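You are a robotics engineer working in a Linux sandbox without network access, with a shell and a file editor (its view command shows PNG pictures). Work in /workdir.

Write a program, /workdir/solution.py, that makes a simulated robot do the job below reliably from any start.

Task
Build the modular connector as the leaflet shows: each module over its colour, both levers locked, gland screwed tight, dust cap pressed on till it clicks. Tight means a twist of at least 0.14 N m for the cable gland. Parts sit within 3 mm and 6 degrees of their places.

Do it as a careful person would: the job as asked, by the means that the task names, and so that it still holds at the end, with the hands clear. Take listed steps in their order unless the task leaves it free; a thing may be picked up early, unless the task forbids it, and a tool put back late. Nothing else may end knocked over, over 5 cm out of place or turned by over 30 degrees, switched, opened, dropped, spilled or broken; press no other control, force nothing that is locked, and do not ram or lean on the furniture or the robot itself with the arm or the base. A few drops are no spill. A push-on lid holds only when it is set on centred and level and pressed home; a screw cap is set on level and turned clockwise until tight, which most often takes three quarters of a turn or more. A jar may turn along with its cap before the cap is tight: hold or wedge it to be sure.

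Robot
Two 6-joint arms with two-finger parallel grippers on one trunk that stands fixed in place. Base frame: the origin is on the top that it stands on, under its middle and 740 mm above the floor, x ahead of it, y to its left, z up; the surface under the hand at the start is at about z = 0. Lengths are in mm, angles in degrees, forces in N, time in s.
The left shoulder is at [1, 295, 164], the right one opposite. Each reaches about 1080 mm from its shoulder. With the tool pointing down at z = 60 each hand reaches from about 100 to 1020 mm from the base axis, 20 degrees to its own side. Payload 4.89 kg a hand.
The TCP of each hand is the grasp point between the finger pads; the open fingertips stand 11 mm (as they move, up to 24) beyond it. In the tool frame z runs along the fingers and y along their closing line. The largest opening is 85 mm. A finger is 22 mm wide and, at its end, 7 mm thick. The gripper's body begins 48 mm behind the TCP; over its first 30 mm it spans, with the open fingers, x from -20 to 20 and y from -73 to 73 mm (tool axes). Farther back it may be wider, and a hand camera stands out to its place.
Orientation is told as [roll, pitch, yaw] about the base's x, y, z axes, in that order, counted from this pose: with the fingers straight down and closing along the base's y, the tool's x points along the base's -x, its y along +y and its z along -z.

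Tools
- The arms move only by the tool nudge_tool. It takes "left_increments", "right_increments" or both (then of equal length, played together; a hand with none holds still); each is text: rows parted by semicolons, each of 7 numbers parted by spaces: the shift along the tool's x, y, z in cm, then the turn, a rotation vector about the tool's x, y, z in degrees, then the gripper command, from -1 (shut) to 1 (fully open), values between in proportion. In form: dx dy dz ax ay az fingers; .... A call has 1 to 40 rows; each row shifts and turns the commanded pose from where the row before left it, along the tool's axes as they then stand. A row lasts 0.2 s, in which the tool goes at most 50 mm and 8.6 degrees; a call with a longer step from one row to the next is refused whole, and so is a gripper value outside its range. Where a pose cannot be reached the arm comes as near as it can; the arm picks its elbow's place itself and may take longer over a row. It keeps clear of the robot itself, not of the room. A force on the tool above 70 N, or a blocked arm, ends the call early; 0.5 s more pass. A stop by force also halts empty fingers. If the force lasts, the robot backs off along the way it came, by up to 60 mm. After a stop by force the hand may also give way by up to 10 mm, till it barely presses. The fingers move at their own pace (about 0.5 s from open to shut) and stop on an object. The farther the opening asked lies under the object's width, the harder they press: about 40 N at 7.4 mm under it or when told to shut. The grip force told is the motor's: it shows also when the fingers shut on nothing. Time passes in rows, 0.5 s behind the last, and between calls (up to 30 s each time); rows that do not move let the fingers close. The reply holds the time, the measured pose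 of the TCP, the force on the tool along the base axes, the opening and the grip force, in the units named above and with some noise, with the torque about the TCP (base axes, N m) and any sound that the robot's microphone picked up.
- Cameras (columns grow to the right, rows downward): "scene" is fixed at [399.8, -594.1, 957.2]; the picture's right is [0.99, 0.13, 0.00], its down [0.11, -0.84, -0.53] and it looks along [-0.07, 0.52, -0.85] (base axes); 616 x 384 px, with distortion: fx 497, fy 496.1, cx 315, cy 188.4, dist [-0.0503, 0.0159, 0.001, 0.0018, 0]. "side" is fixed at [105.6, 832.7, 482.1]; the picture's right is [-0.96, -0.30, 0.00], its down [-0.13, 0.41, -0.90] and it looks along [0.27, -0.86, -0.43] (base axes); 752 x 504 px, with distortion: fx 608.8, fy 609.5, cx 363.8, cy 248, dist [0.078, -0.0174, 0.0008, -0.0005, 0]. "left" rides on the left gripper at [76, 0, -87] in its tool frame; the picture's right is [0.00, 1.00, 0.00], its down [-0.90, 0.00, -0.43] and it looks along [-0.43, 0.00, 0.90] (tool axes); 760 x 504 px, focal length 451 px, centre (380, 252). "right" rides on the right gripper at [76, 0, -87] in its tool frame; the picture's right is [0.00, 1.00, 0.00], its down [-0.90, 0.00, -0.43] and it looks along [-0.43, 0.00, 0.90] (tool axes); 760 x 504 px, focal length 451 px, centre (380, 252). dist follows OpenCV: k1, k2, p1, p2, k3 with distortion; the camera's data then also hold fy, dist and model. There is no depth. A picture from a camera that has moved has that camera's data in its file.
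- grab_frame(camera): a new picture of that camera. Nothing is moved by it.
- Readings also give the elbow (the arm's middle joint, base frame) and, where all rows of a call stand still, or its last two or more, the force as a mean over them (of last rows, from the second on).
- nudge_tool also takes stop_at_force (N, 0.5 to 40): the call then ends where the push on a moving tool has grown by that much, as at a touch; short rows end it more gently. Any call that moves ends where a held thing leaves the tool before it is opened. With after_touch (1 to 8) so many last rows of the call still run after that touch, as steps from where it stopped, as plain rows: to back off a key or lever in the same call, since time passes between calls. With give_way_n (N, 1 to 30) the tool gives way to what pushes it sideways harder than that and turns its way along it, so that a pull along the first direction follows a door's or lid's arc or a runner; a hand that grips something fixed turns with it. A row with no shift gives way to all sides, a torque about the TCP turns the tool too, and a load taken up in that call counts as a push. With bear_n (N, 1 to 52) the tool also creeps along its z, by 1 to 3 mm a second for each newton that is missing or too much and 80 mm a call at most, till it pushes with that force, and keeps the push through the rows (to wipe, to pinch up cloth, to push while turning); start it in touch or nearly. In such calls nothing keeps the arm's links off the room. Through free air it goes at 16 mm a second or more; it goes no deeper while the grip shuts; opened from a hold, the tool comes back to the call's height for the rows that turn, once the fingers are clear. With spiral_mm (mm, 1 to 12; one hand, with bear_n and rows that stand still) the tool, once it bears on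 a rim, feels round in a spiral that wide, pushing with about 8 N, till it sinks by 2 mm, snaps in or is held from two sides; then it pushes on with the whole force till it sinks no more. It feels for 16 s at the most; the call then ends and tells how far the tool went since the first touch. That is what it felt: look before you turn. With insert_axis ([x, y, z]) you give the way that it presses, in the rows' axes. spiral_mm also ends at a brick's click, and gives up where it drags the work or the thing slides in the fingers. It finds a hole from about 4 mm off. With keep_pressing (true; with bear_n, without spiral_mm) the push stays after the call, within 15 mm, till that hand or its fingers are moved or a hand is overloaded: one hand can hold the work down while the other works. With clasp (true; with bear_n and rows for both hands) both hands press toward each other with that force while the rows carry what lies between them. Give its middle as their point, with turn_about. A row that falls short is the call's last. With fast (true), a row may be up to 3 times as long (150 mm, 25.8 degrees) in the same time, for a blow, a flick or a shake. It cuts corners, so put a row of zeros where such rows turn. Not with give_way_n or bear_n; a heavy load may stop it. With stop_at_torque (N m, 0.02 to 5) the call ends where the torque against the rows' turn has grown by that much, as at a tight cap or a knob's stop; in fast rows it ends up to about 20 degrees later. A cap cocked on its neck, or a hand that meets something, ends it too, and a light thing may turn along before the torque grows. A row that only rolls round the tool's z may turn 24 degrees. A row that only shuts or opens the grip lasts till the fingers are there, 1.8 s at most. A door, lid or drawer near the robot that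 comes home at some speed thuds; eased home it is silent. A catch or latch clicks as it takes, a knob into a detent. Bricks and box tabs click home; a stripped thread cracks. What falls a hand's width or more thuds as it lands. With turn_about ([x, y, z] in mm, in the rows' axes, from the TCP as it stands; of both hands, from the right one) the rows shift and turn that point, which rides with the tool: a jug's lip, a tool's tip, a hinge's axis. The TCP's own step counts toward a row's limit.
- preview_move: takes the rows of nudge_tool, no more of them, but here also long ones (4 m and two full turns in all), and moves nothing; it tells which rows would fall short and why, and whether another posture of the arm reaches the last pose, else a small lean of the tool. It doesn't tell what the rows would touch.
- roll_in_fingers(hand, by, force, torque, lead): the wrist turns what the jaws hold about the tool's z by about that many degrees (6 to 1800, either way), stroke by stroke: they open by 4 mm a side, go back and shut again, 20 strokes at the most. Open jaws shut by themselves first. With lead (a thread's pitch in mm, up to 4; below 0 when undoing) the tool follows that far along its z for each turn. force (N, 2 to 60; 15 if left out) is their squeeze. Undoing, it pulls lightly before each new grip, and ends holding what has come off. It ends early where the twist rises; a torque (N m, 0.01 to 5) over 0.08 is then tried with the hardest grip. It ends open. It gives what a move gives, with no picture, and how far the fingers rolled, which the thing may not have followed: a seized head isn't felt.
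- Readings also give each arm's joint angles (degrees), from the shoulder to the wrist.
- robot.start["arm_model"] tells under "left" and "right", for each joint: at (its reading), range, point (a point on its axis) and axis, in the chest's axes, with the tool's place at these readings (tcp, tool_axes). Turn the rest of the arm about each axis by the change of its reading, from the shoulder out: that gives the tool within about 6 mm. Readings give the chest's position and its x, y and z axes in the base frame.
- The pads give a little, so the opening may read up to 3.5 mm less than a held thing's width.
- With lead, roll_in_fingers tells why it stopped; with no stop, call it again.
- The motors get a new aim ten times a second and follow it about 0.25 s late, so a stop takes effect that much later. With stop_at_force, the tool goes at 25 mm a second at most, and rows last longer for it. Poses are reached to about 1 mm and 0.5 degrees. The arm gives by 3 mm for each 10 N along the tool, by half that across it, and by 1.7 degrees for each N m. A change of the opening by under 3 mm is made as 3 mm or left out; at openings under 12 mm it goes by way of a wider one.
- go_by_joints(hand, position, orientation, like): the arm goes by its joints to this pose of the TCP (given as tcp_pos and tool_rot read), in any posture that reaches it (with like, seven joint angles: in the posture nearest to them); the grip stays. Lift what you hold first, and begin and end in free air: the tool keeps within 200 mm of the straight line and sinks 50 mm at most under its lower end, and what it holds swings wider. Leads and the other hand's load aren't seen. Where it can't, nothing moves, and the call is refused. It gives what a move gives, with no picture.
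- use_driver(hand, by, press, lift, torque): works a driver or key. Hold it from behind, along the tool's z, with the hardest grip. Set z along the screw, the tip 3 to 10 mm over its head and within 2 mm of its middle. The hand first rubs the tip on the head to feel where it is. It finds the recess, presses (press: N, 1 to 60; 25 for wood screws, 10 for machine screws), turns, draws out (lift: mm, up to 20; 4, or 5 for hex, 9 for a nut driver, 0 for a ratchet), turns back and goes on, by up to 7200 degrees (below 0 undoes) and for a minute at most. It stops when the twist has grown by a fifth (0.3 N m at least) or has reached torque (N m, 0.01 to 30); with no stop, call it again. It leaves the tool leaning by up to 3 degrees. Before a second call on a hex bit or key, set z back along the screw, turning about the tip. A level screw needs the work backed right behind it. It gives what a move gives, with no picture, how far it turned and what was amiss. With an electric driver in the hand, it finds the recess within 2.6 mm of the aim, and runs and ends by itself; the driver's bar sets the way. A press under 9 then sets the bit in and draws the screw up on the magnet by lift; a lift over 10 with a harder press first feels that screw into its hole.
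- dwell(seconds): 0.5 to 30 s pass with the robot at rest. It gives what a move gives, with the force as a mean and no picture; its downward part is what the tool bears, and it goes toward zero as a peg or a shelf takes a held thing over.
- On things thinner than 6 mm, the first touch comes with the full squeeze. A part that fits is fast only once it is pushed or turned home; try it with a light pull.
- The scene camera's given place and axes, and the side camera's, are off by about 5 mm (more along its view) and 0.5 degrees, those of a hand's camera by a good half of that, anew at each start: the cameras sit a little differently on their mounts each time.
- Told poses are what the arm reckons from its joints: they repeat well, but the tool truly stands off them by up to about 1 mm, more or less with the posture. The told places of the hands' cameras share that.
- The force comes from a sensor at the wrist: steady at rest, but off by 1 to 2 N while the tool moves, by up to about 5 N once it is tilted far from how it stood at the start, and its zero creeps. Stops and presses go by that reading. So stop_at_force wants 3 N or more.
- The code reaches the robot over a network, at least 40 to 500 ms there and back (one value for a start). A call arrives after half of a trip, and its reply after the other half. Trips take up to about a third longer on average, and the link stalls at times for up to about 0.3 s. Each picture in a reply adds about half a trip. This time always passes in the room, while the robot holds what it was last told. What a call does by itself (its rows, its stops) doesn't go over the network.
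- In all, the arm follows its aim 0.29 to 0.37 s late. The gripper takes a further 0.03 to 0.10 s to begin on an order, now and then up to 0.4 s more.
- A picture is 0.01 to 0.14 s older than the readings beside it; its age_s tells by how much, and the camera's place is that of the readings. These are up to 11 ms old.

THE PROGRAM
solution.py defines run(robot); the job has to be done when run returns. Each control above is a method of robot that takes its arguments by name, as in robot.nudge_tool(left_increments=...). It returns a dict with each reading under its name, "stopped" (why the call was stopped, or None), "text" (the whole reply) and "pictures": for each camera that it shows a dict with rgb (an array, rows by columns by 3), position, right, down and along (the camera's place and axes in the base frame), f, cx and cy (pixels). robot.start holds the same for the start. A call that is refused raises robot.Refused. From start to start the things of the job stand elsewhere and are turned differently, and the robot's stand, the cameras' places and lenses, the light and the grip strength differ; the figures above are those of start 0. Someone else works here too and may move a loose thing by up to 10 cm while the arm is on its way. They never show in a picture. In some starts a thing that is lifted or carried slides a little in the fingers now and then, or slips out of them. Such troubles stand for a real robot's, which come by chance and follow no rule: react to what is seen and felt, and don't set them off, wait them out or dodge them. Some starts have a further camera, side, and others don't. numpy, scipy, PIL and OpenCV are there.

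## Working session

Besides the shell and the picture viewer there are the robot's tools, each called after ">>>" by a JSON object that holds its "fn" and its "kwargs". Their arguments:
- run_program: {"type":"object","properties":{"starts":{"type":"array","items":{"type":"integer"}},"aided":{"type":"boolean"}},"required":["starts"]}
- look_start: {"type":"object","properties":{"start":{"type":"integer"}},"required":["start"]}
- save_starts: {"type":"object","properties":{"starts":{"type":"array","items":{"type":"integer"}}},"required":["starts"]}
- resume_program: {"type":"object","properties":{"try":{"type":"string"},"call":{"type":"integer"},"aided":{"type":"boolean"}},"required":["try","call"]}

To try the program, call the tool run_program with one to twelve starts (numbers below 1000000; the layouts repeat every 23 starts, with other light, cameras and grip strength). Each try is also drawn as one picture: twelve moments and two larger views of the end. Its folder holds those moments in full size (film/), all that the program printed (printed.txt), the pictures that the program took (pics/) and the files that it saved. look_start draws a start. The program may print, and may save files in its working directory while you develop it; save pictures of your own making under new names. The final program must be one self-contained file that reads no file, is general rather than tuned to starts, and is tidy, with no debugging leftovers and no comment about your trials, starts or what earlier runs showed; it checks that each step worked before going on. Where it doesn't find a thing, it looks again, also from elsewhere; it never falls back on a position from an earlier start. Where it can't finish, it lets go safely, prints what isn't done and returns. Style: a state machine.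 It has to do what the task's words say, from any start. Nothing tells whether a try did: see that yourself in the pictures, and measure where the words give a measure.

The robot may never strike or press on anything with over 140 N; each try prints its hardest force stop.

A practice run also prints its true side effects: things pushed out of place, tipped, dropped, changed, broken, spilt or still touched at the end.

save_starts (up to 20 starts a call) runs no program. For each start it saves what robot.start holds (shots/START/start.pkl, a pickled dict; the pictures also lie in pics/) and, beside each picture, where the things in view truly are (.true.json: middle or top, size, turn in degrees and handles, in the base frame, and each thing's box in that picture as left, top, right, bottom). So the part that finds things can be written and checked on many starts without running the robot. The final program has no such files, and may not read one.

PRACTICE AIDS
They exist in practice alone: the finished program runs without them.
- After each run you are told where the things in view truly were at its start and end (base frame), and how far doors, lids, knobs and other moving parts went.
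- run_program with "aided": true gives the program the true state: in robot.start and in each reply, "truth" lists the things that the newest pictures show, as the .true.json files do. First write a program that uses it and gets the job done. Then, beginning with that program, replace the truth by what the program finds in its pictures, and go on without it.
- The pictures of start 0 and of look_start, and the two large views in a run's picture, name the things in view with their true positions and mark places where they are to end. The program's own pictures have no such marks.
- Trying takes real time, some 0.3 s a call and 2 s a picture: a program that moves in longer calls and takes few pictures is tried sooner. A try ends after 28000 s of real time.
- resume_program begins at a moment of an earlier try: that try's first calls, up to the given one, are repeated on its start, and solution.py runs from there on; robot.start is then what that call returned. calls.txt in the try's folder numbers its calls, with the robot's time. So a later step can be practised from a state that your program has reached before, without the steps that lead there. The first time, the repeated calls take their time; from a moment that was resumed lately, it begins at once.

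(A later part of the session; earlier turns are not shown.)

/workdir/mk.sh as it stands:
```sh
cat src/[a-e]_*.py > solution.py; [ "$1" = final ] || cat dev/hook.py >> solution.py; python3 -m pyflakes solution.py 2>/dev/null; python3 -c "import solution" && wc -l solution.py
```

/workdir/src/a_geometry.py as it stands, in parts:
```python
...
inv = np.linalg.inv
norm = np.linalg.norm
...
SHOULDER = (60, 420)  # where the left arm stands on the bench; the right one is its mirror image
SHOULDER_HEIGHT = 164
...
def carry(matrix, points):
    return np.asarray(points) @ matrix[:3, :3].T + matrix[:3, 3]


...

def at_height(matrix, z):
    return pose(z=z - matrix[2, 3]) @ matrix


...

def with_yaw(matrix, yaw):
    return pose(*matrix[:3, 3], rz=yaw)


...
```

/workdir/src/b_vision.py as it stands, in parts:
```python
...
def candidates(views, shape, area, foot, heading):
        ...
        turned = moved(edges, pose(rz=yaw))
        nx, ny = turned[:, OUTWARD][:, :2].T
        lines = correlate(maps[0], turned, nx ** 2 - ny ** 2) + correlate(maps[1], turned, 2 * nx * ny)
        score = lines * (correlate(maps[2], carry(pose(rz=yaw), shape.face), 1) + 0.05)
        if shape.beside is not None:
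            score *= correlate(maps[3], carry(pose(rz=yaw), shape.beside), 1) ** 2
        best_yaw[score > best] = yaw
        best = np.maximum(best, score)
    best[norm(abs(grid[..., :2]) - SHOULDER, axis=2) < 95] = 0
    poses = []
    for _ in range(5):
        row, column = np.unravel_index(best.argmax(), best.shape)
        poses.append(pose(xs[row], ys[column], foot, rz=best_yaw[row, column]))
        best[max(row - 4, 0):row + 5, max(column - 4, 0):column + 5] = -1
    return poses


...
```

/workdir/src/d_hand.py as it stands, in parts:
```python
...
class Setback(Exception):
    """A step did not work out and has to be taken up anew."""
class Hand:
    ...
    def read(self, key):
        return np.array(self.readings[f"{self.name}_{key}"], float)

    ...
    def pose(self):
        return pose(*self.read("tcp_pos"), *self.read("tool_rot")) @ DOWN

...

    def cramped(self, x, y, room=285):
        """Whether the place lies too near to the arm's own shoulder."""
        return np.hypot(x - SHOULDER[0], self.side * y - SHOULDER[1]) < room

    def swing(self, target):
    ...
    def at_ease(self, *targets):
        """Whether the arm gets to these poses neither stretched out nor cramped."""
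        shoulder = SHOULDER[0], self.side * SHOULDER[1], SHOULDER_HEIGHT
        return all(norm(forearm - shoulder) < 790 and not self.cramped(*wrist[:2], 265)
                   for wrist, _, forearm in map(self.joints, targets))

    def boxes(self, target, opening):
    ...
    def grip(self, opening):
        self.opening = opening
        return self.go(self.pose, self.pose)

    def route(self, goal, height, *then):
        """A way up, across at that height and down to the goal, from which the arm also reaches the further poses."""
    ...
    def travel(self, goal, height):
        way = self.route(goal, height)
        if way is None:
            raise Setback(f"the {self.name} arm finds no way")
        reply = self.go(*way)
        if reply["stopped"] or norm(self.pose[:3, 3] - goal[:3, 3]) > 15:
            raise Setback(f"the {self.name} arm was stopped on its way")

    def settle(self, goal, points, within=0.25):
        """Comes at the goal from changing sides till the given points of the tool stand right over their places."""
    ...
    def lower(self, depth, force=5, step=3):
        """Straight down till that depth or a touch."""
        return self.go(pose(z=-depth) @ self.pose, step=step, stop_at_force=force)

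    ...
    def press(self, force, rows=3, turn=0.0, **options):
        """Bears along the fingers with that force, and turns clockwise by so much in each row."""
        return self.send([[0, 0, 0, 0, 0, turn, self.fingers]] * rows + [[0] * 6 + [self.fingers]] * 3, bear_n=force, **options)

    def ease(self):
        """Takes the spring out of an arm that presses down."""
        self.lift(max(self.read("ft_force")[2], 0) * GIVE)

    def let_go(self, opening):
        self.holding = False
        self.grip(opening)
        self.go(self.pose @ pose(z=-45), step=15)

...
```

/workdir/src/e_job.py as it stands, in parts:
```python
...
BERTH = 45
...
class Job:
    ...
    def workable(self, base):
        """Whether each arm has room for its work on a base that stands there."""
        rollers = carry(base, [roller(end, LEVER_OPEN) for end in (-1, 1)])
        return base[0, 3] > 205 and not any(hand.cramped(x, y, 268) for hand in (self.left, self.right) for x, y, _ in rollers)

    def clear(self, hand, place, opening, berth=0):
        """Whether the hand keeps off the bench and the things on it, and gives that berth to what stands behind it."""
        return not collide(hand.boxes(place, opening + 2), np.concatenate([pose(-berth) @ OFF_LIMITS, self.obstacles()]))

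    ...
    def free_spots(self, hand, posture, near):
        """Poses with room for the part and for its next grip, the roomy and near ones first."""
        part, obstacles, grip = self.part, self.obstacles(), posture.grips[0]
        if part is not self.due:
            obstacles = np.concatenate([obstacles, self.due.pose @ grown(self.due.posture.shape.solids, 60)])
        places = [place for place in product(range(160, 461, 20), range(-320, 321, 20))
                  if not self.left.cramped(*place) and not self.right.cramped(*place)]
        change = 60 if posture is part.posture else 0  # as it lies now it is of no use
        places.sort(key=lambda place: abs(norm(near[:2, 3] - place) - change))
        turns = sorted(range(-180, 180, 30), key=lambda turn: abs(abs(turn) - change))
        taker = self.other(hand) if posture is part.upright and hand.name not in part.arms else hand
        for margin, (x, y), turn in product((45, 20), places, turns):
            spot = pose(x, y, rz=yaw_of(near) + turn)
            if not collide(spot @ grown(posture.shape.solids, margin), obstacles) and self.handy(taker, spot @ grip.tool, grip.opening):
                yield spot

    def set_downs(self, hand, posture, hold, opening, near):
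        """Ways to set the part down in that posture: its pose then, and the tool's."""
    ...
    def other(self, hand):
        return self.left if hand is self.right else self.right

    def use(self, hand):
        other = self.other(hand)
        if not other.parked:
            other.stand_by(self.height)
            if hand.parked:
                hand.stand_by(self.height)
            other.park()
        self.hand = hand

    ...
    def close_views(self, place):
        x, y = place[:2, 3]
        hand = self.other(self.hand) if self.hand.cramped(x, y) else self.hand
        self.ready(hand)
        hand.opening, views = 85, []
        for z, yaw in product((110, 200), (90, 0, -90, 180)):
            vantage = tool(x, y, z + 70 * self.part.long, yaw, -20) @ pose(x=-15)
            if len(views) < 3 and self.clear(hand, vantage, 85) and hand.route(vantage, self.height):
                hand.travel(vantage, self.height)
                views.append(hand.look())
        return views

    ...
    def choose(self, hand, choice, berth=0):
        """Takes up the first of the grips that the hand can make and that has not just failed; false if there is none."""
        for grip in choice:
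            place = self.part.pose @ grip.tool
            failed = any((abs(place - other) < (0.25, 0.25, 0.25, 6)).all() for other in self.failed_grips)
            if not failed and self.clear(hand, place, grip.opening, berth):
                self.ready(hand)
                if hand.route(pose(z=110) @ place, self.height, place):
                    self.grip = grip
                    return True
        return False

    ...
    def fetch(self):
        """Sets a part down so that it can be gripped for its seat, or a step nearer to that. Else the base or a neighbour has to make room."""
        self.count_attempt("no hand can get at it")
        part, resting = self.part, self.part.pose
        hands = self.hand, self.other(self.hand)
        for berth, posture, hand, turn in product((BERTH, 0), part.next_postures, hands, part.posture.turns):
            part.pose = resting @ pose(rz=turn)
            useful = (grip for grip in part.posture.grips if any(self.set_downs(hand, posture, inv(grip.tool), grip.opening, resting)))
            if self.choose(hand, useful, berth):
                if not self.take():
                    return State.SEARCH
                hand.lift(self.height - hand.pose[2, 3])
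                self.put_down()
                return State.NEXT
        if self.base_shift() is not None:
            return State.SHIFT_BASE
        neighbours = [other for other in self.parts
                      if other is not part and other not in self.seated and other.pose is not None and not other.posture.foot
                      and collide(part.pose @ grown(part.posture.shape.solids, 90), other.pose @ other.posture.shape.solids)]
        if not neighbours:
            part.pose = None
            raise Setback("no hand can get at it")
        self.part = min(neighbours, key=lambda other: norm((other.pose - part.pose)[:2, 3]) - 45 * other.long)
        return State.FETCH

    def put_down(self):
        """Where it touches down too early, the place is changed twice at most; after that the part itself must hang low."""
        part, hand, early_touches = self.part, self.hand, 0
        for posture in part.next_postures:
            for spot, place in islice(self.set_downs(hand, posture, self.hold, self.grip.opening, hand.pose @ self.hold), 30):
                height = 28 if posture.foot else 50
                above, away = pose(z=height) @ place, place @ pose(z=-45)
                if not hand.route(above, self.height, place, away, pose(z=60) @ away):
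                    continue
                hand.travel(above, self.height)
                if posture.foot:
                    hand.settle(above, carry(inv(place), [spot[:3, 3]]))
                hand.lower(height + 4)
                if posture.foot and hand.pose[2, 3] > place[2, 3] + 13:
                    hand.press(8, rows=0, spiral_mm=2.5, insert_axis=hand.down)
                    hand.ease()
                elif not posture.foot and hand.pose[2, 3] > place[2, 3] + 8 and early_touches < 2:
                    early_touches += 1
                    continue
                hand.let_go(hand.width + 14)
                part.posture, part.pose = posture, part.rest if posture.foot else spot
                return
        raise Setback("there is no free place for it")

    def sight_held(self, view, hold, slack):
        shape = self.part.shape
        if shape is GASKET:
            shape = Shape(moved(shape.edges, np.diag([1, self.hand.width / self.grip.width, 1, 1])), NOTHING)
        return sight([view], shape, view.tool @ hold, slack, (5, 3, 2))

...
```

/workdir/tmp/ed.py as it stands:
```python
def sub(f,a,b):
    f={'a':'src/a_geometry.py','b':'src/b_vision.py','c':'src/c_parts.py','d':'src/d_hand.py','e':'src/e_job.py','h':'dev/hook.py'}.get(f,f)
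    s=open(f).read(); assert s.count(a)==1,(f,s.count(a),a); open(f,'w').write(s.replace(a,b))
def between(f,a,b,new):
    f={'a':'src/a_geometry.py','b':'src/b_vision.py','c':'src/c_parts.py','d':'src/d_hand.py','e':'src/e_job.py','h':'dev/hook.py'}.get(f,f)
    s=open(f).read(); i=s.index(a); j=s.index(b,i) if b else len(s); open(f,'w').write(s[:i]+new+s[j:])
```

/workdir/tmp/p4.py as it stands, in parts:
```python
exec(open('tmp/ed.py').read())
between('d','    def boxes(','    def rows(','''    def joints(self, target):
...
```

```bash
cd /workdir; sed -n '708,722p;825,890p;921,930p;1318,1366p' runs/053_start212/log.txt | grep -v "^   pic" | cut -c1-210
```

```text
STATE fetch:cable gland call 579 t 705.3
     . 582 712.3 r [372.1,324.0,147.8] [0.1,-30.1,57.6] [2.7,2.2,-1.6] T 0.07 w 42.8 0.1   
     . 583 713.6 r [372.4,323.8,63.4] [-0.3,-30.0,57.7] [2.8,1.9,-2.1] T 0.08 w 42.8 0.1   
     . 584 715.8 r [372.6,324.3,27.2] [-0.3,-30.0,57.8] [2.6,1.9,-1.5] T 0.07 w 42.8 0.1 {'stop_at_force': 8}  
     . 585 717.1 r [372.5,324.3,27.2] [-0.2,-30.0,57.7] [2.9,1.4,-1.5] T 0.08 w 32.5 28.0   
     . 586 719.0 r [373.1,323.0,168.1] [-0.2,-30.0,57.7] [2.8,1.8,-3.3] T 0.06 w 32.5 28.0   
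     p 587 10 right hand would fall short: row 5, 6, 7, 8, 9, 10 (row 5: joint 3 at its end (1 is at the shoulder); short by 3.0 mm and 26.0 degrees; no clear posture reaches the last pose from here; it does wi
     p 588 10 right hand would fall short: row 6, 7, 8, 9, 10 (row 6: the arm would meet the robot's body; short by 19.0 mm and 13.0 degrees; no clear posture reaches the last pose from here; it does with the t
     p 589 10 right hand would fall short: row 6, 7, 8, 9, 10 (row 6: the arm would meet the robot's body; short by 19.0 mm and 13.0 degrees; no clear posture reaches the last pose from here; it does with the t
     p 590 10 right hand would fall short: row 6, 7, 8, 9, 10 (row 6: the arm would meet the robot's body; short by 19.0 mm and 13.0 degrees; no clear posture reaches the last pose from here; it does with the t
     p 591 11 right hand would fall short: row 8, 9, 10, 11 (row 8: the arm would meet the other arm; short by 26.0 mm and 0.0 degrees; no clear posture reaches the last pose from here; it does with the tool tu
     p 592 12 right hand would fall short: row 9, 10, 11, 12 (row 9: the arm would meet the other arm; short by 26.0 mm and 0.0 degrees; no clear posture reaches the last pose from here; it does with the tool t
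     p 593 12 right hand would fall short: row 9, 10, 11, 12 (row 9: the arm would meet the other arm; short by 26.0 mm and 0.0 degrees; no clear posture reaches the last pose from here; it does with the tool t
     p 594 12 right hand would fall short: row 9, 10, 11, 12 (row 9: the arm would meet the other arm; short by 26.0 mm and 0.0 degrees; no clear posture reaches the last pose from here; it does with the tool t
     p 595 10 right hand would fall short: row 5, 6, 7, 8, 9, 10 (row 5: joint 3 at its end (1 is at the shoulder); short by 4.0 mm and 22.0 degrees; no clear posture reaches the last pose from here; it does wi
     p 698 10 right hand would fall short: row 9, 10 (row 9: the arm would meet the other arm; short by 38.0 mm and 0.0 degrees; no clear posture reaches the last pose from here; it does with the tool turned by
     p 699 10 right hand would fall short: row 6, 7, 8, 9, 10 (row 6: the arm would meet the robot's body; short by 14.0 mm and 23.0 degrees; no clear posture reaches the last pose from here; it does with the t
     p 700 10 right hand would fall short: row 6, 7, 8, 9, 10 (row 6: the arm would meet the robot's body; short by 6.0 mm and 5.0 degrees; no clear posture reaches the last pose from here; it does with the too
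     p 701 10 right hand would fall short: row 6, 7, 8, 9, 10 (row 6: the arm would meet the robot's body; short by 6.0 mm and 5.0 degrees; no clear posture reaches the last pose from here; it does with the too
     p 702 10 right hand would fall short: row 6, 7, 8, 9, 10 (row 6: the arm would meet the robot's body; short by 6.0 mm and 5.0 degrees; no clear posture reaches the last pose from here; it does with the too
     p 703 11 right hand would fall short: row 8, 9, 10, 11 (row 8: the arm would meet the other arm; short by 66.0 mm and 0.0 degrees; no clear posture reaches the last pose from here; it does with the tool tu
     p 704 12 right hand would fall short: row 9, 10, 11, 12 (row 9: the arm would meet the other arm; short by 68.0 mm and 0.0 degrees; no clear posture reaches the last pose from here; it does with the tool t
     p 705 12 right hand would fall short: row 9, 10, 11, 12 (row 9: the arm would meet the other arm; short by 68.0 mm and 0.0 degrees; no clear posture reaches the last pose from here; it does with the tool t
     p 706 12 right hand would fall short: row 9, 10, 11, 12 (row 9: the arm would meet the other arm; short by 68.0 mm and 0.0 degrees; no clear posture reaches the last pose from here; it does with the tool t
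     . 709 734.9 r [427.5,321.3,76.8] [0.1,-29.7,-2.3] [1.4,-0.9,-0.7] T 0.05 w 32.5 27.7   
     . 710 739.3 r [427.7,321.5,27.5] [0.1,-29.8,-2.2] [1.6,-0.6,0.8] T 0.04 w 32.5 28.1 {'stop_at_force': 5} STOP stopped in row 18 (right hand): the force on the tool changed by as much as 
     . 711 740.6 r [427.7,321.5,27.4] [0.1,-29.8,-2.2] [1.4,-0.7,0.0] T 0.04 w 46.1 0.1   
     . 712 742.2 r [405.1,322.4,66.0] [0.2,-29.8,-2.8] [1.7,-0.7,-0.8] T 0.02 w 46.1 0.0   
STATE next:cable gland call 712 t 742.2
STATE locate:cable gland call 712 t 742.2
STATE search:cable gland call 712 t 742.2
     p 713 6 right hand would fall short: row 5, 6 (row 5: joint 3 at its end (1 is at the shoulder); short by 7.0 mm and 19.0 degrees; no clear posture reaches the last pose from here; it does with the tool tu
     p 714 6 right hand would fall short: row 5, 6 (row 5: joint 3 at its end (1 is at the shoulder); short by 29.0 mm and 9.0 degrees; no clear posture reaches the last pose from here; it does with the tool tu
     p 715 6 right hand would fall short: row 5, 6 (row 5: joint 3 at its end (1 is at the shoulder); short by 29.0 mm and 9.0 degrees; no clear posture reaches the last pose from here; it does with the tool tu
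     p 716 6 right hand would fall short: row 5, 6 (row 5: joint 3 at its end (1 is at the shoulder); short by 29.0 mm and 9.0 degrees; no clear posture reaches the last pose from here; it does with the tool tu
     . 719 746.0 r [454.3,319.9,105.1] [-0.3,20.0,0.0] [-0.2,2.2,2.1] T 0.11 w 85.2 0.1   
     . 723 750.0 r [440.1,306.2,104.6] [0.2,20.2,-89.7] [1.2,2.4,-0.6] T 0.04 w 85.2 0.0   
     p 725 9 right hand would fall short: row 4, 5, 6, 7 (row 4: joint 3 at its end (1 is at the shoulder); short by 1.0 mm and 8.0 degrees; another posture of the arm reaches the last pose)
     p 727 9 right hand would fall short: row 4, 5, 6, 7 (row 4: joint 3 at its end (1 is at the shoulder); short by 1.0 mm and 8.0 degrees; another posture of the arm reaches the last pose)
     . 729 759.3 r [425.8,318.9,168.3] [-0.1,20.0,179.8] [1.0,-0.5,0.3] T 0.0 w 85.2 0.0   
     . 730 760.4 r [425.8,319.3,105.0] [-0.2,20.0,179.7] [1.3,-0.6,0.2] T 0.04 w 85.2 0.0   
    traces [(0.84, 1, [441.0, 321.0, 178.0]), (0.66, 1, [441.0, 321.0, -1.0]), (0.33, 1, [432.0, 321.0, 177.0])]
STATE fetch:cable gland call 731 t 760.4
     . 734 768.5 r [427.9,322.2,158.0] [0.1,-29.9,-2.0] [1.3,-0.6,-0.1] T 0.02 w 42.8 0.0   
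     . 735 770.0 r [428.2,321.0,63.9] [0.0,-29.9,-2.1] [1.3,-0.7,0.1] T 0.04 w 42.8 0.0   
     . 736 771.2 r [428.4,321.0,63.7] [-0.1,-30.1,-2.1] [1.3,-0.3,0.1] T 0.0 w 42.8 0.1   
     . 737 772.3 r [428.2,321.2,63.6] [0.1,-30.1,-2.2] [1.9,-0.9,-0.4] T 0.03 w 42.8 0.0   
     . 738 774.5 r [428.1,320.8,26.9] [0.1,-30.1,-2.2] [1.2,-0.5,-0.1] T 0.02 w 42.8 0.0 {'stop_at_force': 8}  
     . 739 775.8 r [428.1,320.8,27.1] [0.1,-30.2,-2.2] [1.3,-0.5,0.4] T 0.01 w 32.5 27.9   
     . 740 777.7 r [428.3,321.4,168.2] [0.0,-30.1,-2.2] [1.1,-0.6,-1.3] T 0.0 w 32.5 28.1   
     p 741 12 right hand would fall short: row 5, 6, 7, 8, 9, 11, 12 (row 5: joint 3 at its end (1 is at the shoulder); short by 1.0 mm and 15.0 degrees; no clear posture reaches the last pose from here; it doe
     p 742 12 right hand would fall short: row 11, 12 (row 11: the arm would meet the robot's body; short by 37.0 mm and 0.0 degrees; no clear posture reaches the last pose from here; it does with the tool turn
     p 743 12 right hand would fall short: row 11, 12 (row 11: the arm would meet the robot's body; short by 37.0 mm and 0.0 degrees; no clear posture reaches the last pose from here; it does with the tool turn
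     p 744 12 right hand would fall short: row 11, 12 (row 11: the arm would meet the robot's body; short by 37.0 mm and 0.0 degrees; no clear posture reaches the last pose from here; it does with the tool turn
     p 745 12 right hand would fall short: row 5, 6, 7, 8, 9, 10, 11, 12 (row 5: joint 3 at its end (1 is at the shoulder); short by 3.0 mm and 17.0 degrees; no clear posture reaches the last pose from here; it
     p 746 12 right hand would fall short: row 11, 12 (row 11: the arm would meet the robot's body; short by 20.0 mm and 0.0 degrees; no clear posture reaches the last pose from here; it does with the tool turn
     p 747 12 right hand would fall short: row 11, 12 (row 11: the arm would meet the robot's body; short by 20.0 mm and 0.0 degrees; no clear posture reaches the last pose from here; it does with the tool turn
     p 748 12 right hand would fall short: row 11, 12 (row 11: the arm would meet the robot's body; short by 20.0 mm and 0.0 degrees; no clear posture reaches the last pose from here; it does with the tool turn
     p 749 12 right hand would fall short: row 5, 6, 7, 8, 9, 10, 11, 12 (row 5: joint 3 at its end (1 is at the shoulder); short by 1.0 mm and 13.0 degrees; no clear posture reaches the last pose from here; it
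     p 750 12 right hand would fall short: row 10, 11, 12 (row 10: the arm would meet the robot's body; short by 44.0 mm and 0.0 degrees; no clear posture reaches the last pose from here; it does with the tool 
     p 751 12 right hand would fall short: row 10, 11, 12 (row 10: the arm would meet the robot's body; short by 44.0 mm and 0.0 degrees; no clear posture reaches the last pose from here; it does with the tool 
     p 752 12 right hand would fall short: row 10, 11, 12 (row 10: the arm would meet the robot's body; short by 44.0 mm and 0.0 degrees; no clear posture reaches the last pose from here; it does with the tool 
     p 753 12 right hand would fall short: row 5, 6, 7, 8, 9, 10, 11, 12 (row 5: joint 3 at its end (1 is at the shoulder); short by 3.0 mm and 16.0 degrees; no clear posture reaches the last pose from here; it
     p 754 12 right hand would fall short: row 8, 9, 10, 11, 12 (row 8: the arm would meet the robot's body; short by 21.0 mm and 16.0 degrees; no clear posture reaches the last pose from here; it does with the
     p 755 12 right hand would fall short: row 8, 9, 10, 11, 12 (row 8: the arm would meet the robot's body; short by 21.0 mm and 16.0 degrees; no clear posture reaches the last pose from here; it does with the
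     p 756 12 right hand would fall short: row 8, 9, 10, 11, 12 (row 8: the arm would meet the robot's body; short by 21.0 mm and 16.0 degrees; no clear posture reaches the last pose from here; it does with the
     p 757 12 right hand would fall short: row 5, 6, 7, 8, 11, 12 (row 5: joint 3 at its end (1 is at the shoulder); short by 1.0 mm and 11.0 degrees; no clear posture reaches the last pose from here; it does w
     p 758 12 right hand would fall short: row 11, 12 (row 11: the arm would meet the robot's body; short by 18.0 mm and 0.0 degrees; no clear posture reaches the last pose from here; it does with the tool turn
     p 759 12 right hand would fall short: row 11, 12 (row 11: the arm would meet the robot's body; short by 18.0 mm and 0.0 degrees; no clear posture reaches the last pose from here; it does with the tool turn
     p 760 12 right hand would fall short: row 11, 12 (row 11: the arm would meet the robot's body; short by 18.0 mm and 0.0 degrees; no clear posture reaches the last pose from here; it does with the tool turn
     p 761 12 right hand would fall short: row 5, 6, 7, 8, 9 (row 5: joint 3 at its end (1 is at the shoulder); short by 3.0 mm and 13.0 degrees; another posture of the arm reaches the last pose)
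     p 763 9 right hand would fall short: row 5, 6, 7, 8, 9 (row 5: joint 3 at its end (1 is at the shoulder); short by 3.0 mm and 13.0 degrees; another posture of the arm reaches the last pose)
     . 765 786.0 r [415.8,257.6,178.7] [-0.1,41.2,122.3] [-0.6,-2.1,2.5] T 0.15 w 0.0 22.9  STOP stopped in row 26 (right hand): the held thing left the tool; the commanded EXTRA {'heard': 'thud'}
SETBACK fetch:cable gland Setback('it slipped out of the fingers')
STATE recover:cable gland call 765 t 786.0
     . 766 787.3 r [415.7,257.7,178.7] [-0.1,41.3,122.3] [-0.9,-1.9,2.2] T 0.15 w 12.1 0.1   
     . 767 788.4 r [405.4,274.7,201.1] [-0.1,41.2,122.4] [-0.3,-1.6,2.1] T 0.08 w 12.1 0.0   
     . 768 789.3 r [405.5,274.6,201.0] [-0.1,41.3,122.3] [-0.4,-1.8,2.2] T 0.1 w 12.1 0.0   
    traces [(0.4, 1, [355.0, 531.0, -71.0]), (0.36, 1, [354.0, 535.0, 111.0]), (0.34, 1, [357.0, 523.0, -79.0])]
     p 818 5 right hand would fall short: row 2, 3, 4, 5 (row 2: joint 3 at its end (1 is at the shoulder); short by 15.0 mm and 4.0 degrees; no clear posture reaches the last pose from here)
     p 819 7 right hand would fall short: row 5, 6, 7 (row 5: joint 3 at its end (1 is at the shoulder); short by 77.0 mm and 13.0 degrees; no clear posture reaches the last pose from here)
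     p 820 7 right hand would fall short: row 5, 6, 7 (row 5: joint 3 at its end (1 is at the shoulder); short by 77.0 mm and 13.0 degrees; no clear posture reaches the last pose from here)
     p 821 7 right hand would fall short: row 1, 2, 5, 6, 7 (row 1: the arm would meet the other arm; short by 40.0 mm and 0.0 degrees; no clear posture reaches the last pose from here)
     p 822 5 right hand would fall short: row 3, 4, 5 (row 3: joint 3 at its end (1 is at the shoulder); short by 69.0 mm and 0.0 degrees; no clear posture reaches the last pose from here)
     p 823 6 right hand would fall short: row 4, 5, 6 (row 4: joint 3 at its end (1 is at the shoulder); short by 46.0 mm and 3.0 degrees; no clear posture reaches the last pose from here)
     p 824 6 right hand would fall short: row 4, 5, 6 (row 4: joint 3 at its end (1 is at the shoulder); short by 46.0 mm and 3.0 degrees; no clear posture reaches the last pose from here)
     p 825 7 right hand would fall short: row 1, 2, 5, 6, 7 (row 1: the arm would meet the other arm; short by 40.0 mm and 0.0 degrees; no clear posture reaches the last pose from here)
     p 826 5 right hand would fall short: row 4 (row 4: joint 3 at its end (1 is at the shoulder); short by 7.0 mm and 2.0 degrees; another posture of the arm reaches the last pose)
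    traces [(0.37, 1, [357.0, 524.0, -80.0]), (0.26, 1, [356.0, 527.0, 105.0]), (0.24, 1, [543.0, 143.0, -87.0])]
     p 1344 5 right hand would fall short: row 2, 3, 4, 5 (row 2: joint 3 at its end (1 is at the shoulder); short by 15.0 mm and 4.0 degrees; no clear posture reaches the last pose from here)
     p 1345 7 right hand would fall short: row 5, 6, 7 (row 5: joint 3 at its end (1 is at the shoulder); short by 74.0 mm and 13.0 degrees; no clear posture reaches the last pose from here)
     p 1346 7 right hand would fall short: row 5, 6, 7 (row 5: joint 3 at its end (1 is at the shoulder); short by 74.0 mm and 13.0 degrees; no clear posture reaches the last pose from here)
     p 1347 7 right hand would fall short: row 1, 2, 5, 6, 7 (row 1: the arm would meet the other arm; short by 42.0 mm and 0.0 degrees; no clear posture reaches the last pose from here)
     p 1348 5 right hand would fall short: row 3, 4, 5 (row 3: joint 3 at its end (1 is at the shoulder); short by 67.0 mm and 0.0 degrees; no clear posture reaches the last pose from here)
     p 1349 6 right hand would fall short: row 4, 5, 6 (row 4: joint 3 at its end (1 is at the shoulder); short by 43.0 mm and 3.0 degrees; no clear posture reaches the last pose from here)
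     p 1350 6 right hand would fall short: row 4, 5, 6 (row 4: joint 3 at its end (1 is at the shoulder); short by 43.0 mm and 3.0 degrees; no clear posture reaches the last pose from here)
     p 1351 7 right hand would fall short: row 1, 5, 6, 7 (row 1: the arm would meet the other arm; short by 42.0 mm and 0.0 degrees; no clear posture reaches the last pose from here)
     . 1354 1146.9 r [356.2,510.1,104.5] [0.2,19.9,-89.5] [0.6,2.0,-0.6] T 0.01 w 84.8 0.0   
     p 1356 9 right hand would fall short: row 2, 3, 4, 5, 6, 7, 8, 9 (row 2: joint 3 at its end (1 is at the shoulder); short by 4.0 mm and 35.0 degrees; no clear posture reaches the last pose from here)
     p 1357 10 right hand would fall short: row 2, 3, 4, 7, 8, 9, 10 (row 2: joint 3 at its end (1 is at the shoulder); short by 9.0 mm and 9.0 degrees; no clear posture reaches the last pose from here)
     p 1358 10 right hand would fall short: row 7, 8, 9, 10 (row 7: joint 3 at its end (1 is at the shoulder); short by 46.0 mm and 34.0 degrees; no clear posture reaches the last pose from here)
     p 1359 10 right hand would fall short: row 7, 8, 9, 10 (row 7: joint 3 at its end (1 is at the shoulder); short by 46.0 mm and 34.0 degrees; no clear posture reaches the last pose from here)
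     p 1360 7 right hand would fall short: row 2, 3, 4, 5, 6, 7 (row 2: joint 3 at its end (1 is at the shoulder); short by 9.0 mm and 33.0 degrees; no clear posture reaches the last pose from here)
     p 1361 8 right hand would fall short: row 5, 6, 7, 8 (row 5: joint 3 at its end (1 is at the shoulder); short by 20.0 mm and 9.0 degrees; no clear posture reaches the last pose from here)
     p 1362 8 right hand would fall short: row 5, 6, 7, 8 (row 5: joint 3 at its end (1 is at the shoulder); short by 20.0 mm and 9.0 degrees; no clear posture reaches the last pose from here)
     p 1363 8 right hand would fall short: row 5, 6, 7, 8 (row 5: joint 3 at its end (1 is at the shoulder); short by 20.0 mm and 9.0 degrees; no clear posture reaches the last pose from here)
     p 1364 5 right hand would fall short: row 2, 3, 4, 5 (row 2: joint 3 at its end (1 is at the shoulder); short by 12.0 mm and 26.0 degrees; no clear posture reaches the last pose from here)
     p 1365 6 right hand would fall short: row 4, 5, 6 (row 4: joint 3 at its end (1 is at the shoulder); short by 22.0 mm and 5.0 degrees; no clear posture reaches the last pose from here)
     p 1366 6 right hand would fall short: row 4, 5, 6 (row 4: joint 3 at its end (1 is at the shoulder); short by 22.0 mm and 5.0 degrees; no clear posture reaches the last pose from here)
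     p 1367 6 right hand would fall short: row 4, 5, 6 (row 4: joint 3 at its end (1 is at the shoulder); short by 22.0 mm and 5.0 degrees; no clear posture reaches the last pose from here)
     p 1368 3 right hand would fall short: row 2, 3 (row 2: joint 3 at its end (1 is at the shoulder); short by 18.0 mm and 0.0 degrees; no clear posture reaches the last pose from here; it does with the tool t
     p 1369 6 right hand would fall short: row 5, 6 (row 5: joint 3 at its end (1 is at the shoulder); short by 12.0 mm and 1.0 degrees; no clear posture reaches the last pose from here; it does with the tool t
     p 1370 6 right hand would fall short: row 5, 6 (row 5: joint 3 at its end (1 is at the shoulder); short by 12.0 mm and 1.0 degrees; no clear posture reaches the last pose from here; it does with the tool t
     p 1371 5 right hand would fall short: row 4, 5 (row 4: joint 3 at its end (1 is at the shoulder); short by 12.0 mm and 1.0 degrees; no clear posture reaches the last pose from here; it does with the tool t
     p 1372 9 right hand would fall short: row 2, 3, 4, 5, 6, 7, 8, 9 (row 2: joint 3 at its end (1 is at the shoulder); short by 5.0 mm and 35.0 degrees; no clear posture reaches the last pose from here)
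     p 1373 10 right hand would fall short: row 2, 3, 4, 7, 8, 9, 10 (row 2: joint 3 at its end (1 is at the shoulder); short by 9.0 mm and 9.0 degrees; no clear posture reaches the last pose from here)
     p 1374 10 right hand would fall short: row 7, 8, 9, 10 (row 7: joint 3 at its end (1 is at the shoulder); short by 47.0 mm and 35.0 degrees; no clear posture reaches the last pose from here)
     p 1375 10 right hand would fall short: row 7, 8, 9, 10 (row 7: joint 3 at its end (1 is at the shoulder); short by 47.0 mm and 35.0 degrees; no clear posture reaches the last pose from here)
    traces [(0.9, 1, [350.0, 543.0, -61.0]), (0.68, 1, [350.0, 543.0, 120.0]), (0.32, 1, [354.0, 535.0, -62.0])]
STATE fetch:cable gland call 1375 t 1146.9
     . 1377 1183.8 r [346.3,-229.8,259.9] [0.2,0.1,19.6] [-0.3,0.7,0.3] T -0.01 w 84.8 0.1   
     . 1378 1186.7 l [350.3,230.1,260.5] [0.2,-0.1,-19.8] [0.3,-0.8,0.3] T 0.01 w 85.2 0.0   
     . 1379 1189.6 r [225.9,-106.6,619.5] [-0.4,-0.1,40.2] [-0.1,0.6,1.1] T -0.01 w 84.8 0.0   
     . 1382 1195.3 l [355.9,531.7,147.1] [0.3,-29.9,118.2] [-0.4,-1.4,-0.3] T -0.11 w 42.8 0.1   
     . 1383 1196.6 l [355.9,532.0,63.5] [-0.1,-30.0,118.8] [-1.1,-1.7,-0.9] T -0.15 w 42.8 0.1   
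     . 1384 1198.8 l [356.4,532.2,27.2] [-0.1,-29.9,118.8] [-1.1,-1.2,0.7] T -0.13 w 42.8 0.0 {'stop_at_force': 8}  
     . 1385 1200.1 l [356.3,532.1,27.2] [-0.1,-29.9,118.8] [-1.1,-1.1,0.5] T -0.13 w 32.5 27.5   
     . 1386 1202.1 l [355.8,531.5,168.2] [0.0,-29.9,118.8] [-0.7,-1.2,-2.6] T -0.13 w 32.5 27.9   
     . 1389 1206.6 l [340.3,333.1,84.1] [0.5,62.8,88.9] [0.2,-0.2,1.0] T 0.04 w 32.5 27.8   
     . 1390 1210.9 l [340.6,333.1,35.5] [0.5,62.8,88.9] [0.1,-0.9,3.5] T 0.04 w 32.5 27.6 {'stop_at_force': 5} STOP stopped in row 18 (left hand): the force on the tool changed by as much as  
     . 1391 1212.2 l [340.6,333.1,35.5] [0.5,62.8,88.9] [0.0,-0.8,2.6] T 0.06 w 46.1 0.0   
     . 1392 1213.6 l [340.9,373.4,55.5] [0.5,62.8,88.9] [0.4,-0.6,1.8] T 0.0 w 46.1 0.0   
STATE next:cable gland call 1392 t 1213.6
STATE locate:cable gland call 1392 t 1213.6
     p 1393 7 left hand would fall short: row 3, 4, 5, 6, 7 (row 3: the arm would meet the robot's body; short by 4.0 mm and 7.0 degrees; another posture of the arm reaches the last pose)
STATE grasp:cable gland call 1394 t 1213.6
```

```bash
cd /workdir; python3 - <<'E'
exec(open('tmp/ed.py').read())
sub('a','''def at_height(matrix, z):''','''def among(matrix, others, reach):
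    """Whether one of the other poses lies within that reach and is turned much the same."""
    return any((abs(matrix - other) < (0.25, 0.25, 0.25, reach)).all() for other in others)


def at_height(matrix, z):''')
sub('e','''            failed = any((abs(place - other) < (0.25, 0.25, 0.25, 6)).all() for other in self.failed_grips)
            if not failed and self.clear(hand, place, grip.opening, berth):''','''            if not among(place, self.failed_grips, 6) and self.clear(hand, place, grip.opening, berth):''')
sub('d','''    def cramped(self, x, y, room=285):
        """Whether the place lies too near to the arm's own shoulder."""
        return np.hypot(x - SHOULDER[0], self.side * y - SHOULDER[1]) < room
''','''    def span(self, x, y):
        """How far the place lies from the arm's own shoulder."""
        return np.hypot(x - SHOULDER[0], self.side * y - SHOULDER[1])
''')
sub('d','''        """Whether the arm gets to these poses neither stretched out nor cramped."""
        shoulder = SHOULDER[0], self.side * SHOULDER[1], SHOULDER_HEIGHT
        return all(norm(forearm - shoulder) < 790 and not self.cramped(*wrist[:2], 265)
                   for wrist, _, forearm in map(self.joints, targets))
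''','''        """Whether the arm gets to these poses neither stretched out nor cramped."""
        shoulder = SHOULDER[0], self.side * SHOULDER[1], SHOULDER_HEIGHT
        return all(norm(forearm - shoulder) < 790 and not cramped(*wrist[:2], 265)
                   for wrist, _, forearm in map(self.joints, targets))
''')
sub('a','''def with_yaw(matrix, yaw):''','''def cramped(x, y, room=285):
    """Whether the place lies too near to one of the shoulders."""
    return np.hypot(x - SHOULDER[0], abs(y) - SHOULDER[1]) < room


def with_yaw(matrix, yaw):''')
sub('b','''    best[norm(abs(grid[..., :2]) - SHOULDER, axis=2) < 95] = 0''','''    best[cramped(grid[..., 0], grid[..., 1], 95)] = 0''')
sub('e','''not any(hand.cramped(x, y, 268) for hand in (self.left, self.right) for x, y, _ in rollers)''','''not any(cramped(x, y, 268) for x, y, _ in rollers)''')
sub('e','''        places = [place for place in product(range(160, 461, 20), range(-320, 321, 20))
                  if not self.left.cramped(*place) and not self.right.cramped(*place)]
''','''        places = [place for place in product(range(160, 461, 20), range(-320, 321, 20)) if not cramped(*place)]
''')
sub('e','''    def use(self, hand):''','''    def hands_for(self, place):
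        """Both hands, with the one first that gets to the place more easily or is at work already."""
        def strain(hand):
            span = hand.span(*place[:2, 3])
            return np.inf if span < 285 else abs(span - 500) - 80 * (hand is self.hand)

        return sorted((self.left, self.right), key=strain)

    def use(self, hand):''')
sub('e','''        hand = self.other(self.hand) if self.hand.cramped(x, y) else self.hand
''','''        hand = self.hands_for(place)[0]
''')
sub('e','''        hands = self.hand, self.other(self.hand)
        for berth, posture, hand, turn in product((BERTH, 0), part.next_postures, hands, part.posture.turns):''','''        for berth, posture, hand, turn in product((BERTH, 0), part.next_postures, self.hands_for(resting), part.posture.turns):''')
between('e','''    def put_down(self):''','''    def sight_held(''','''    def put_down(self):
        """Where it touches down too early, the place is changed twice at most; after that the part itself must hang low."""
        part, hand, early_touches, tried = self.part, self.hand, 0, []
        for posture in part.next_postures:
            for spot, place in islice(self.set_downs(hand, posture, self.hold, self.grip.opening, hand.pose @ self.hold), 150):
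                if among(place, tried, 50):
                    continue
                tried.append(place)
                height = 28 if posture.foot else 50
                above, away = pose(z=height) @ place, place @ pose(z=-45)
                if not hand.route(above, self.height, place, away, pose(z=60) @ away):
                    continue
                hand.travel(above, self.height)
                if posture.foot:
                    hand.settle(above, carry(inv(place), [spot[:3, 3]]))
                hand.lower(height + 4)
                if posture.foot and hand.pose[2, 3] > place[2, 3] + 13:
                    hand.press(8, rows=0, spiral_mm=2.5, insert_axis=hand.down)
                    hand.ease()
                elif not posture.foot and hand.pose[2, 3] > place[2, 3] + 8 and early_touches < 2:
                    early_touches += 1
                    continue
                hand.let_go(hand.width + 14)
                part.posture, part.pose = posture, part.rest if posture.foot else spot
                return
        raise Setback("there is no free place for it")

''')
E
grep -n cramped src/*; sh mk.sh; cat dev/x6.py; cat tmp/rc2.py
```

```text
src/a_geometry.py:69:def cramped(x, y, room=285):
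src/b_vision.py:312:    best[cramped(grid[..., 0], grid[..., 1], 95)] = 0
src/d_hand.py:75:        """Whether the arm gets to these poses neither stretched out nor cramped."""
src/d_hand.py:77:        return all(norm(forearm - shoulder) < 790 and not cramped(*wrist[:2], 265)
src/e_job.py:111:        return base[0, 3] > 205 and not any(cramped(x, y, 268) for x, y, _ in rollers)
src/e_job.py:127:        places = [place for place in product(range(160, 461, 20), range(-320, 321, 20)) if not cramped(*place)]
1769 solution.py

# development: drop-and-recover cycles, no assembly. _CYCLE = list of name fragments
_D['limit']=1500; STEP_LIMIT=2000; SETBACKS=3
_C=dict(i=0,dropped=False,rng=None,t=0)
def _cur(J): return next(p for p in J.parts if _CYCLE[_C['i']] in p.name)
def _next(J):
    if _C['i']>=len(_CYCLE): return State.FINISH
    if not J.label_read: return State.READ_LABEL
    J.due=J.part=_cur(J); return State.LOCATE
def _adv(J,ok):
    _log('RESULT',_cur(J).name,ok,'calls',_D['n']-_C['t']); n=_CYCLE[_C['i']]; _C['i']+=1; _C['dropped']=False; J.setbacks=J.attempts=0
    while ok!='OK' and _C['i']<len(_CYCLE) and _CYCLE[_C['i']]==n: _C['i']+=1
def _aim6(J):
    P,H=J.part,J.hand
    if _C['rng'] is None: _C['rng']=np.random.default_rng(int(abs(J.robot.start['left_tcp_pos'][0]*10+J.robot.start['right_tcp_pos'][1]*7))+_SEED)
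    rng=_C['rng']
    if _C['dropped']:
        _adv(J,'OK')
        if _C['i']>=len(_CYCLE) or _cur(J) is not P: J.put_down(); return State.NEXT
    _C['dropped']=True; _C['t']=_D['n']; H.holding=False
    t=rng.uniform(5,40); a=rng.uniform(0,6.28)
    if P.long: t=rng.uniform(45,80); a=rng.choice([0,3.14])+rng.normal(0,.15)
    d=(J.base-H.pose)[:2,3]*rng.uniform(0,.45-.25*P.long)+rng.normal(0,8,2)
    H.go(pose(*d)@H.pose); H.go(at_height(H.pose,rng.uniform(85,140)+30*P.long)@pose(rx=t*np.cos(a)*.7,ry=t*np.sin(a)*.7),stop_at_force=5); H.opening=H.width+(20 if P.shape is GASKET else 8)
    H.go(pose(*rng.normal(0,8,2),25)@H.pose,H.pose,step=12); _log('DROPPED',P.name); J.setbacks=0
    raise Setback('dropped on purpose')
def _gu(J):
    _adv(J,'FAILED '+J.trouble); J.free_hands(); return State.NEXT
Job.next=_next; Job.aim=_aim6; Job.give_up=_gu
for _n in ('next','aim','give_up'): _wrap(_n)
def run(robot):
    _D['job']=J=Job(_R(robot)); st=State.START
    if _RESUME:
        import base64; _D['n'],name,d=_pk.loads(base64.b64decode(_RESUME)); _load(J,d); st=State[name.upper()]; _C['dropped']=True
    while st is not State.DONE:
        try: st=getattr(J,st.name.lower())()
        except (Setback,robot.Refused) as e: J.trouble=str(e); st=State.RECOVER
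    _log('END',_D['clock'],_D['n'],_D['pic'])
# terse digest: only the best close-view trace per search, failures shown once
import sys,re,glob
for d in sorted(glob.glob(f'/workdir/runs/{sys.argv[1]}*')):
    print('\n==',d.split('/')[-1],end=''); st=''; lastt=None; pic=0; prev=''; tr=[]; seen=set()
    def flush():
        global tr
        if tr:
            m,q,p,n=max(tr); print(f" {m}p{q}{[int(v) for v in p]}#{n}".replace(', ',','),end='')
        tr=[]
    for l in open(d+'/log.txt').read().splitlines():
        if l.startswith('STATE'):
            flush(); st=l.split()[1]
            if st.startswith('fetch') and l!=prev: print(' F'+l.split(':')[1].split(' call')[0].split()[-1 if 'module' not in l else 0][:3]+'@'+l.split('call ')[1].split()[0],end='')
            prev=l
        elif l.startswith('RESULT'): print(' =>',l.split(' calls')[0].split(' ',3)[-1],end='')
        elif l.startswith('DROPPED'): print('\n',l[8:],end='')
        elif l.startswith('SETBACK') and 'purpose' not in l: flush(); print(' !'+l.split("(",1)[1][1:30],end='')
        elif l.startswith('   pic'):
            pic=int(l.split()[1])
            if 'truth' in l and st.startswith('search'):
                t=re.search(r'truth (.*) in tool',l).group(1).replace('.0','').replace(', ',',').replace(' tilt ','t')
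                if t!=lastt: print(' T'+t,end=''); lastt=t
        elif l.startswith('    traces'):
            t=eval(l[10:])
            if t: tr=[(*t[0],pic)]
        elif l.startswith('     .') and ('leant' in l or 'hardest' in l or 'above 70' in l or 'over 70' in l or 'blocked' in l): print(' [['+l[6:11],l.split('STOP')[-1][28:110]+']]',end='')
```

```bash
cd /workdir; sh mk.sh; (echo "_CYCLE=('gland','gland','gland','yellow','black','hood','hood','cap','gasket');_SEED=7"; cat dev/x6.py) >> solution.py
```

```text
1769 solution.py
```

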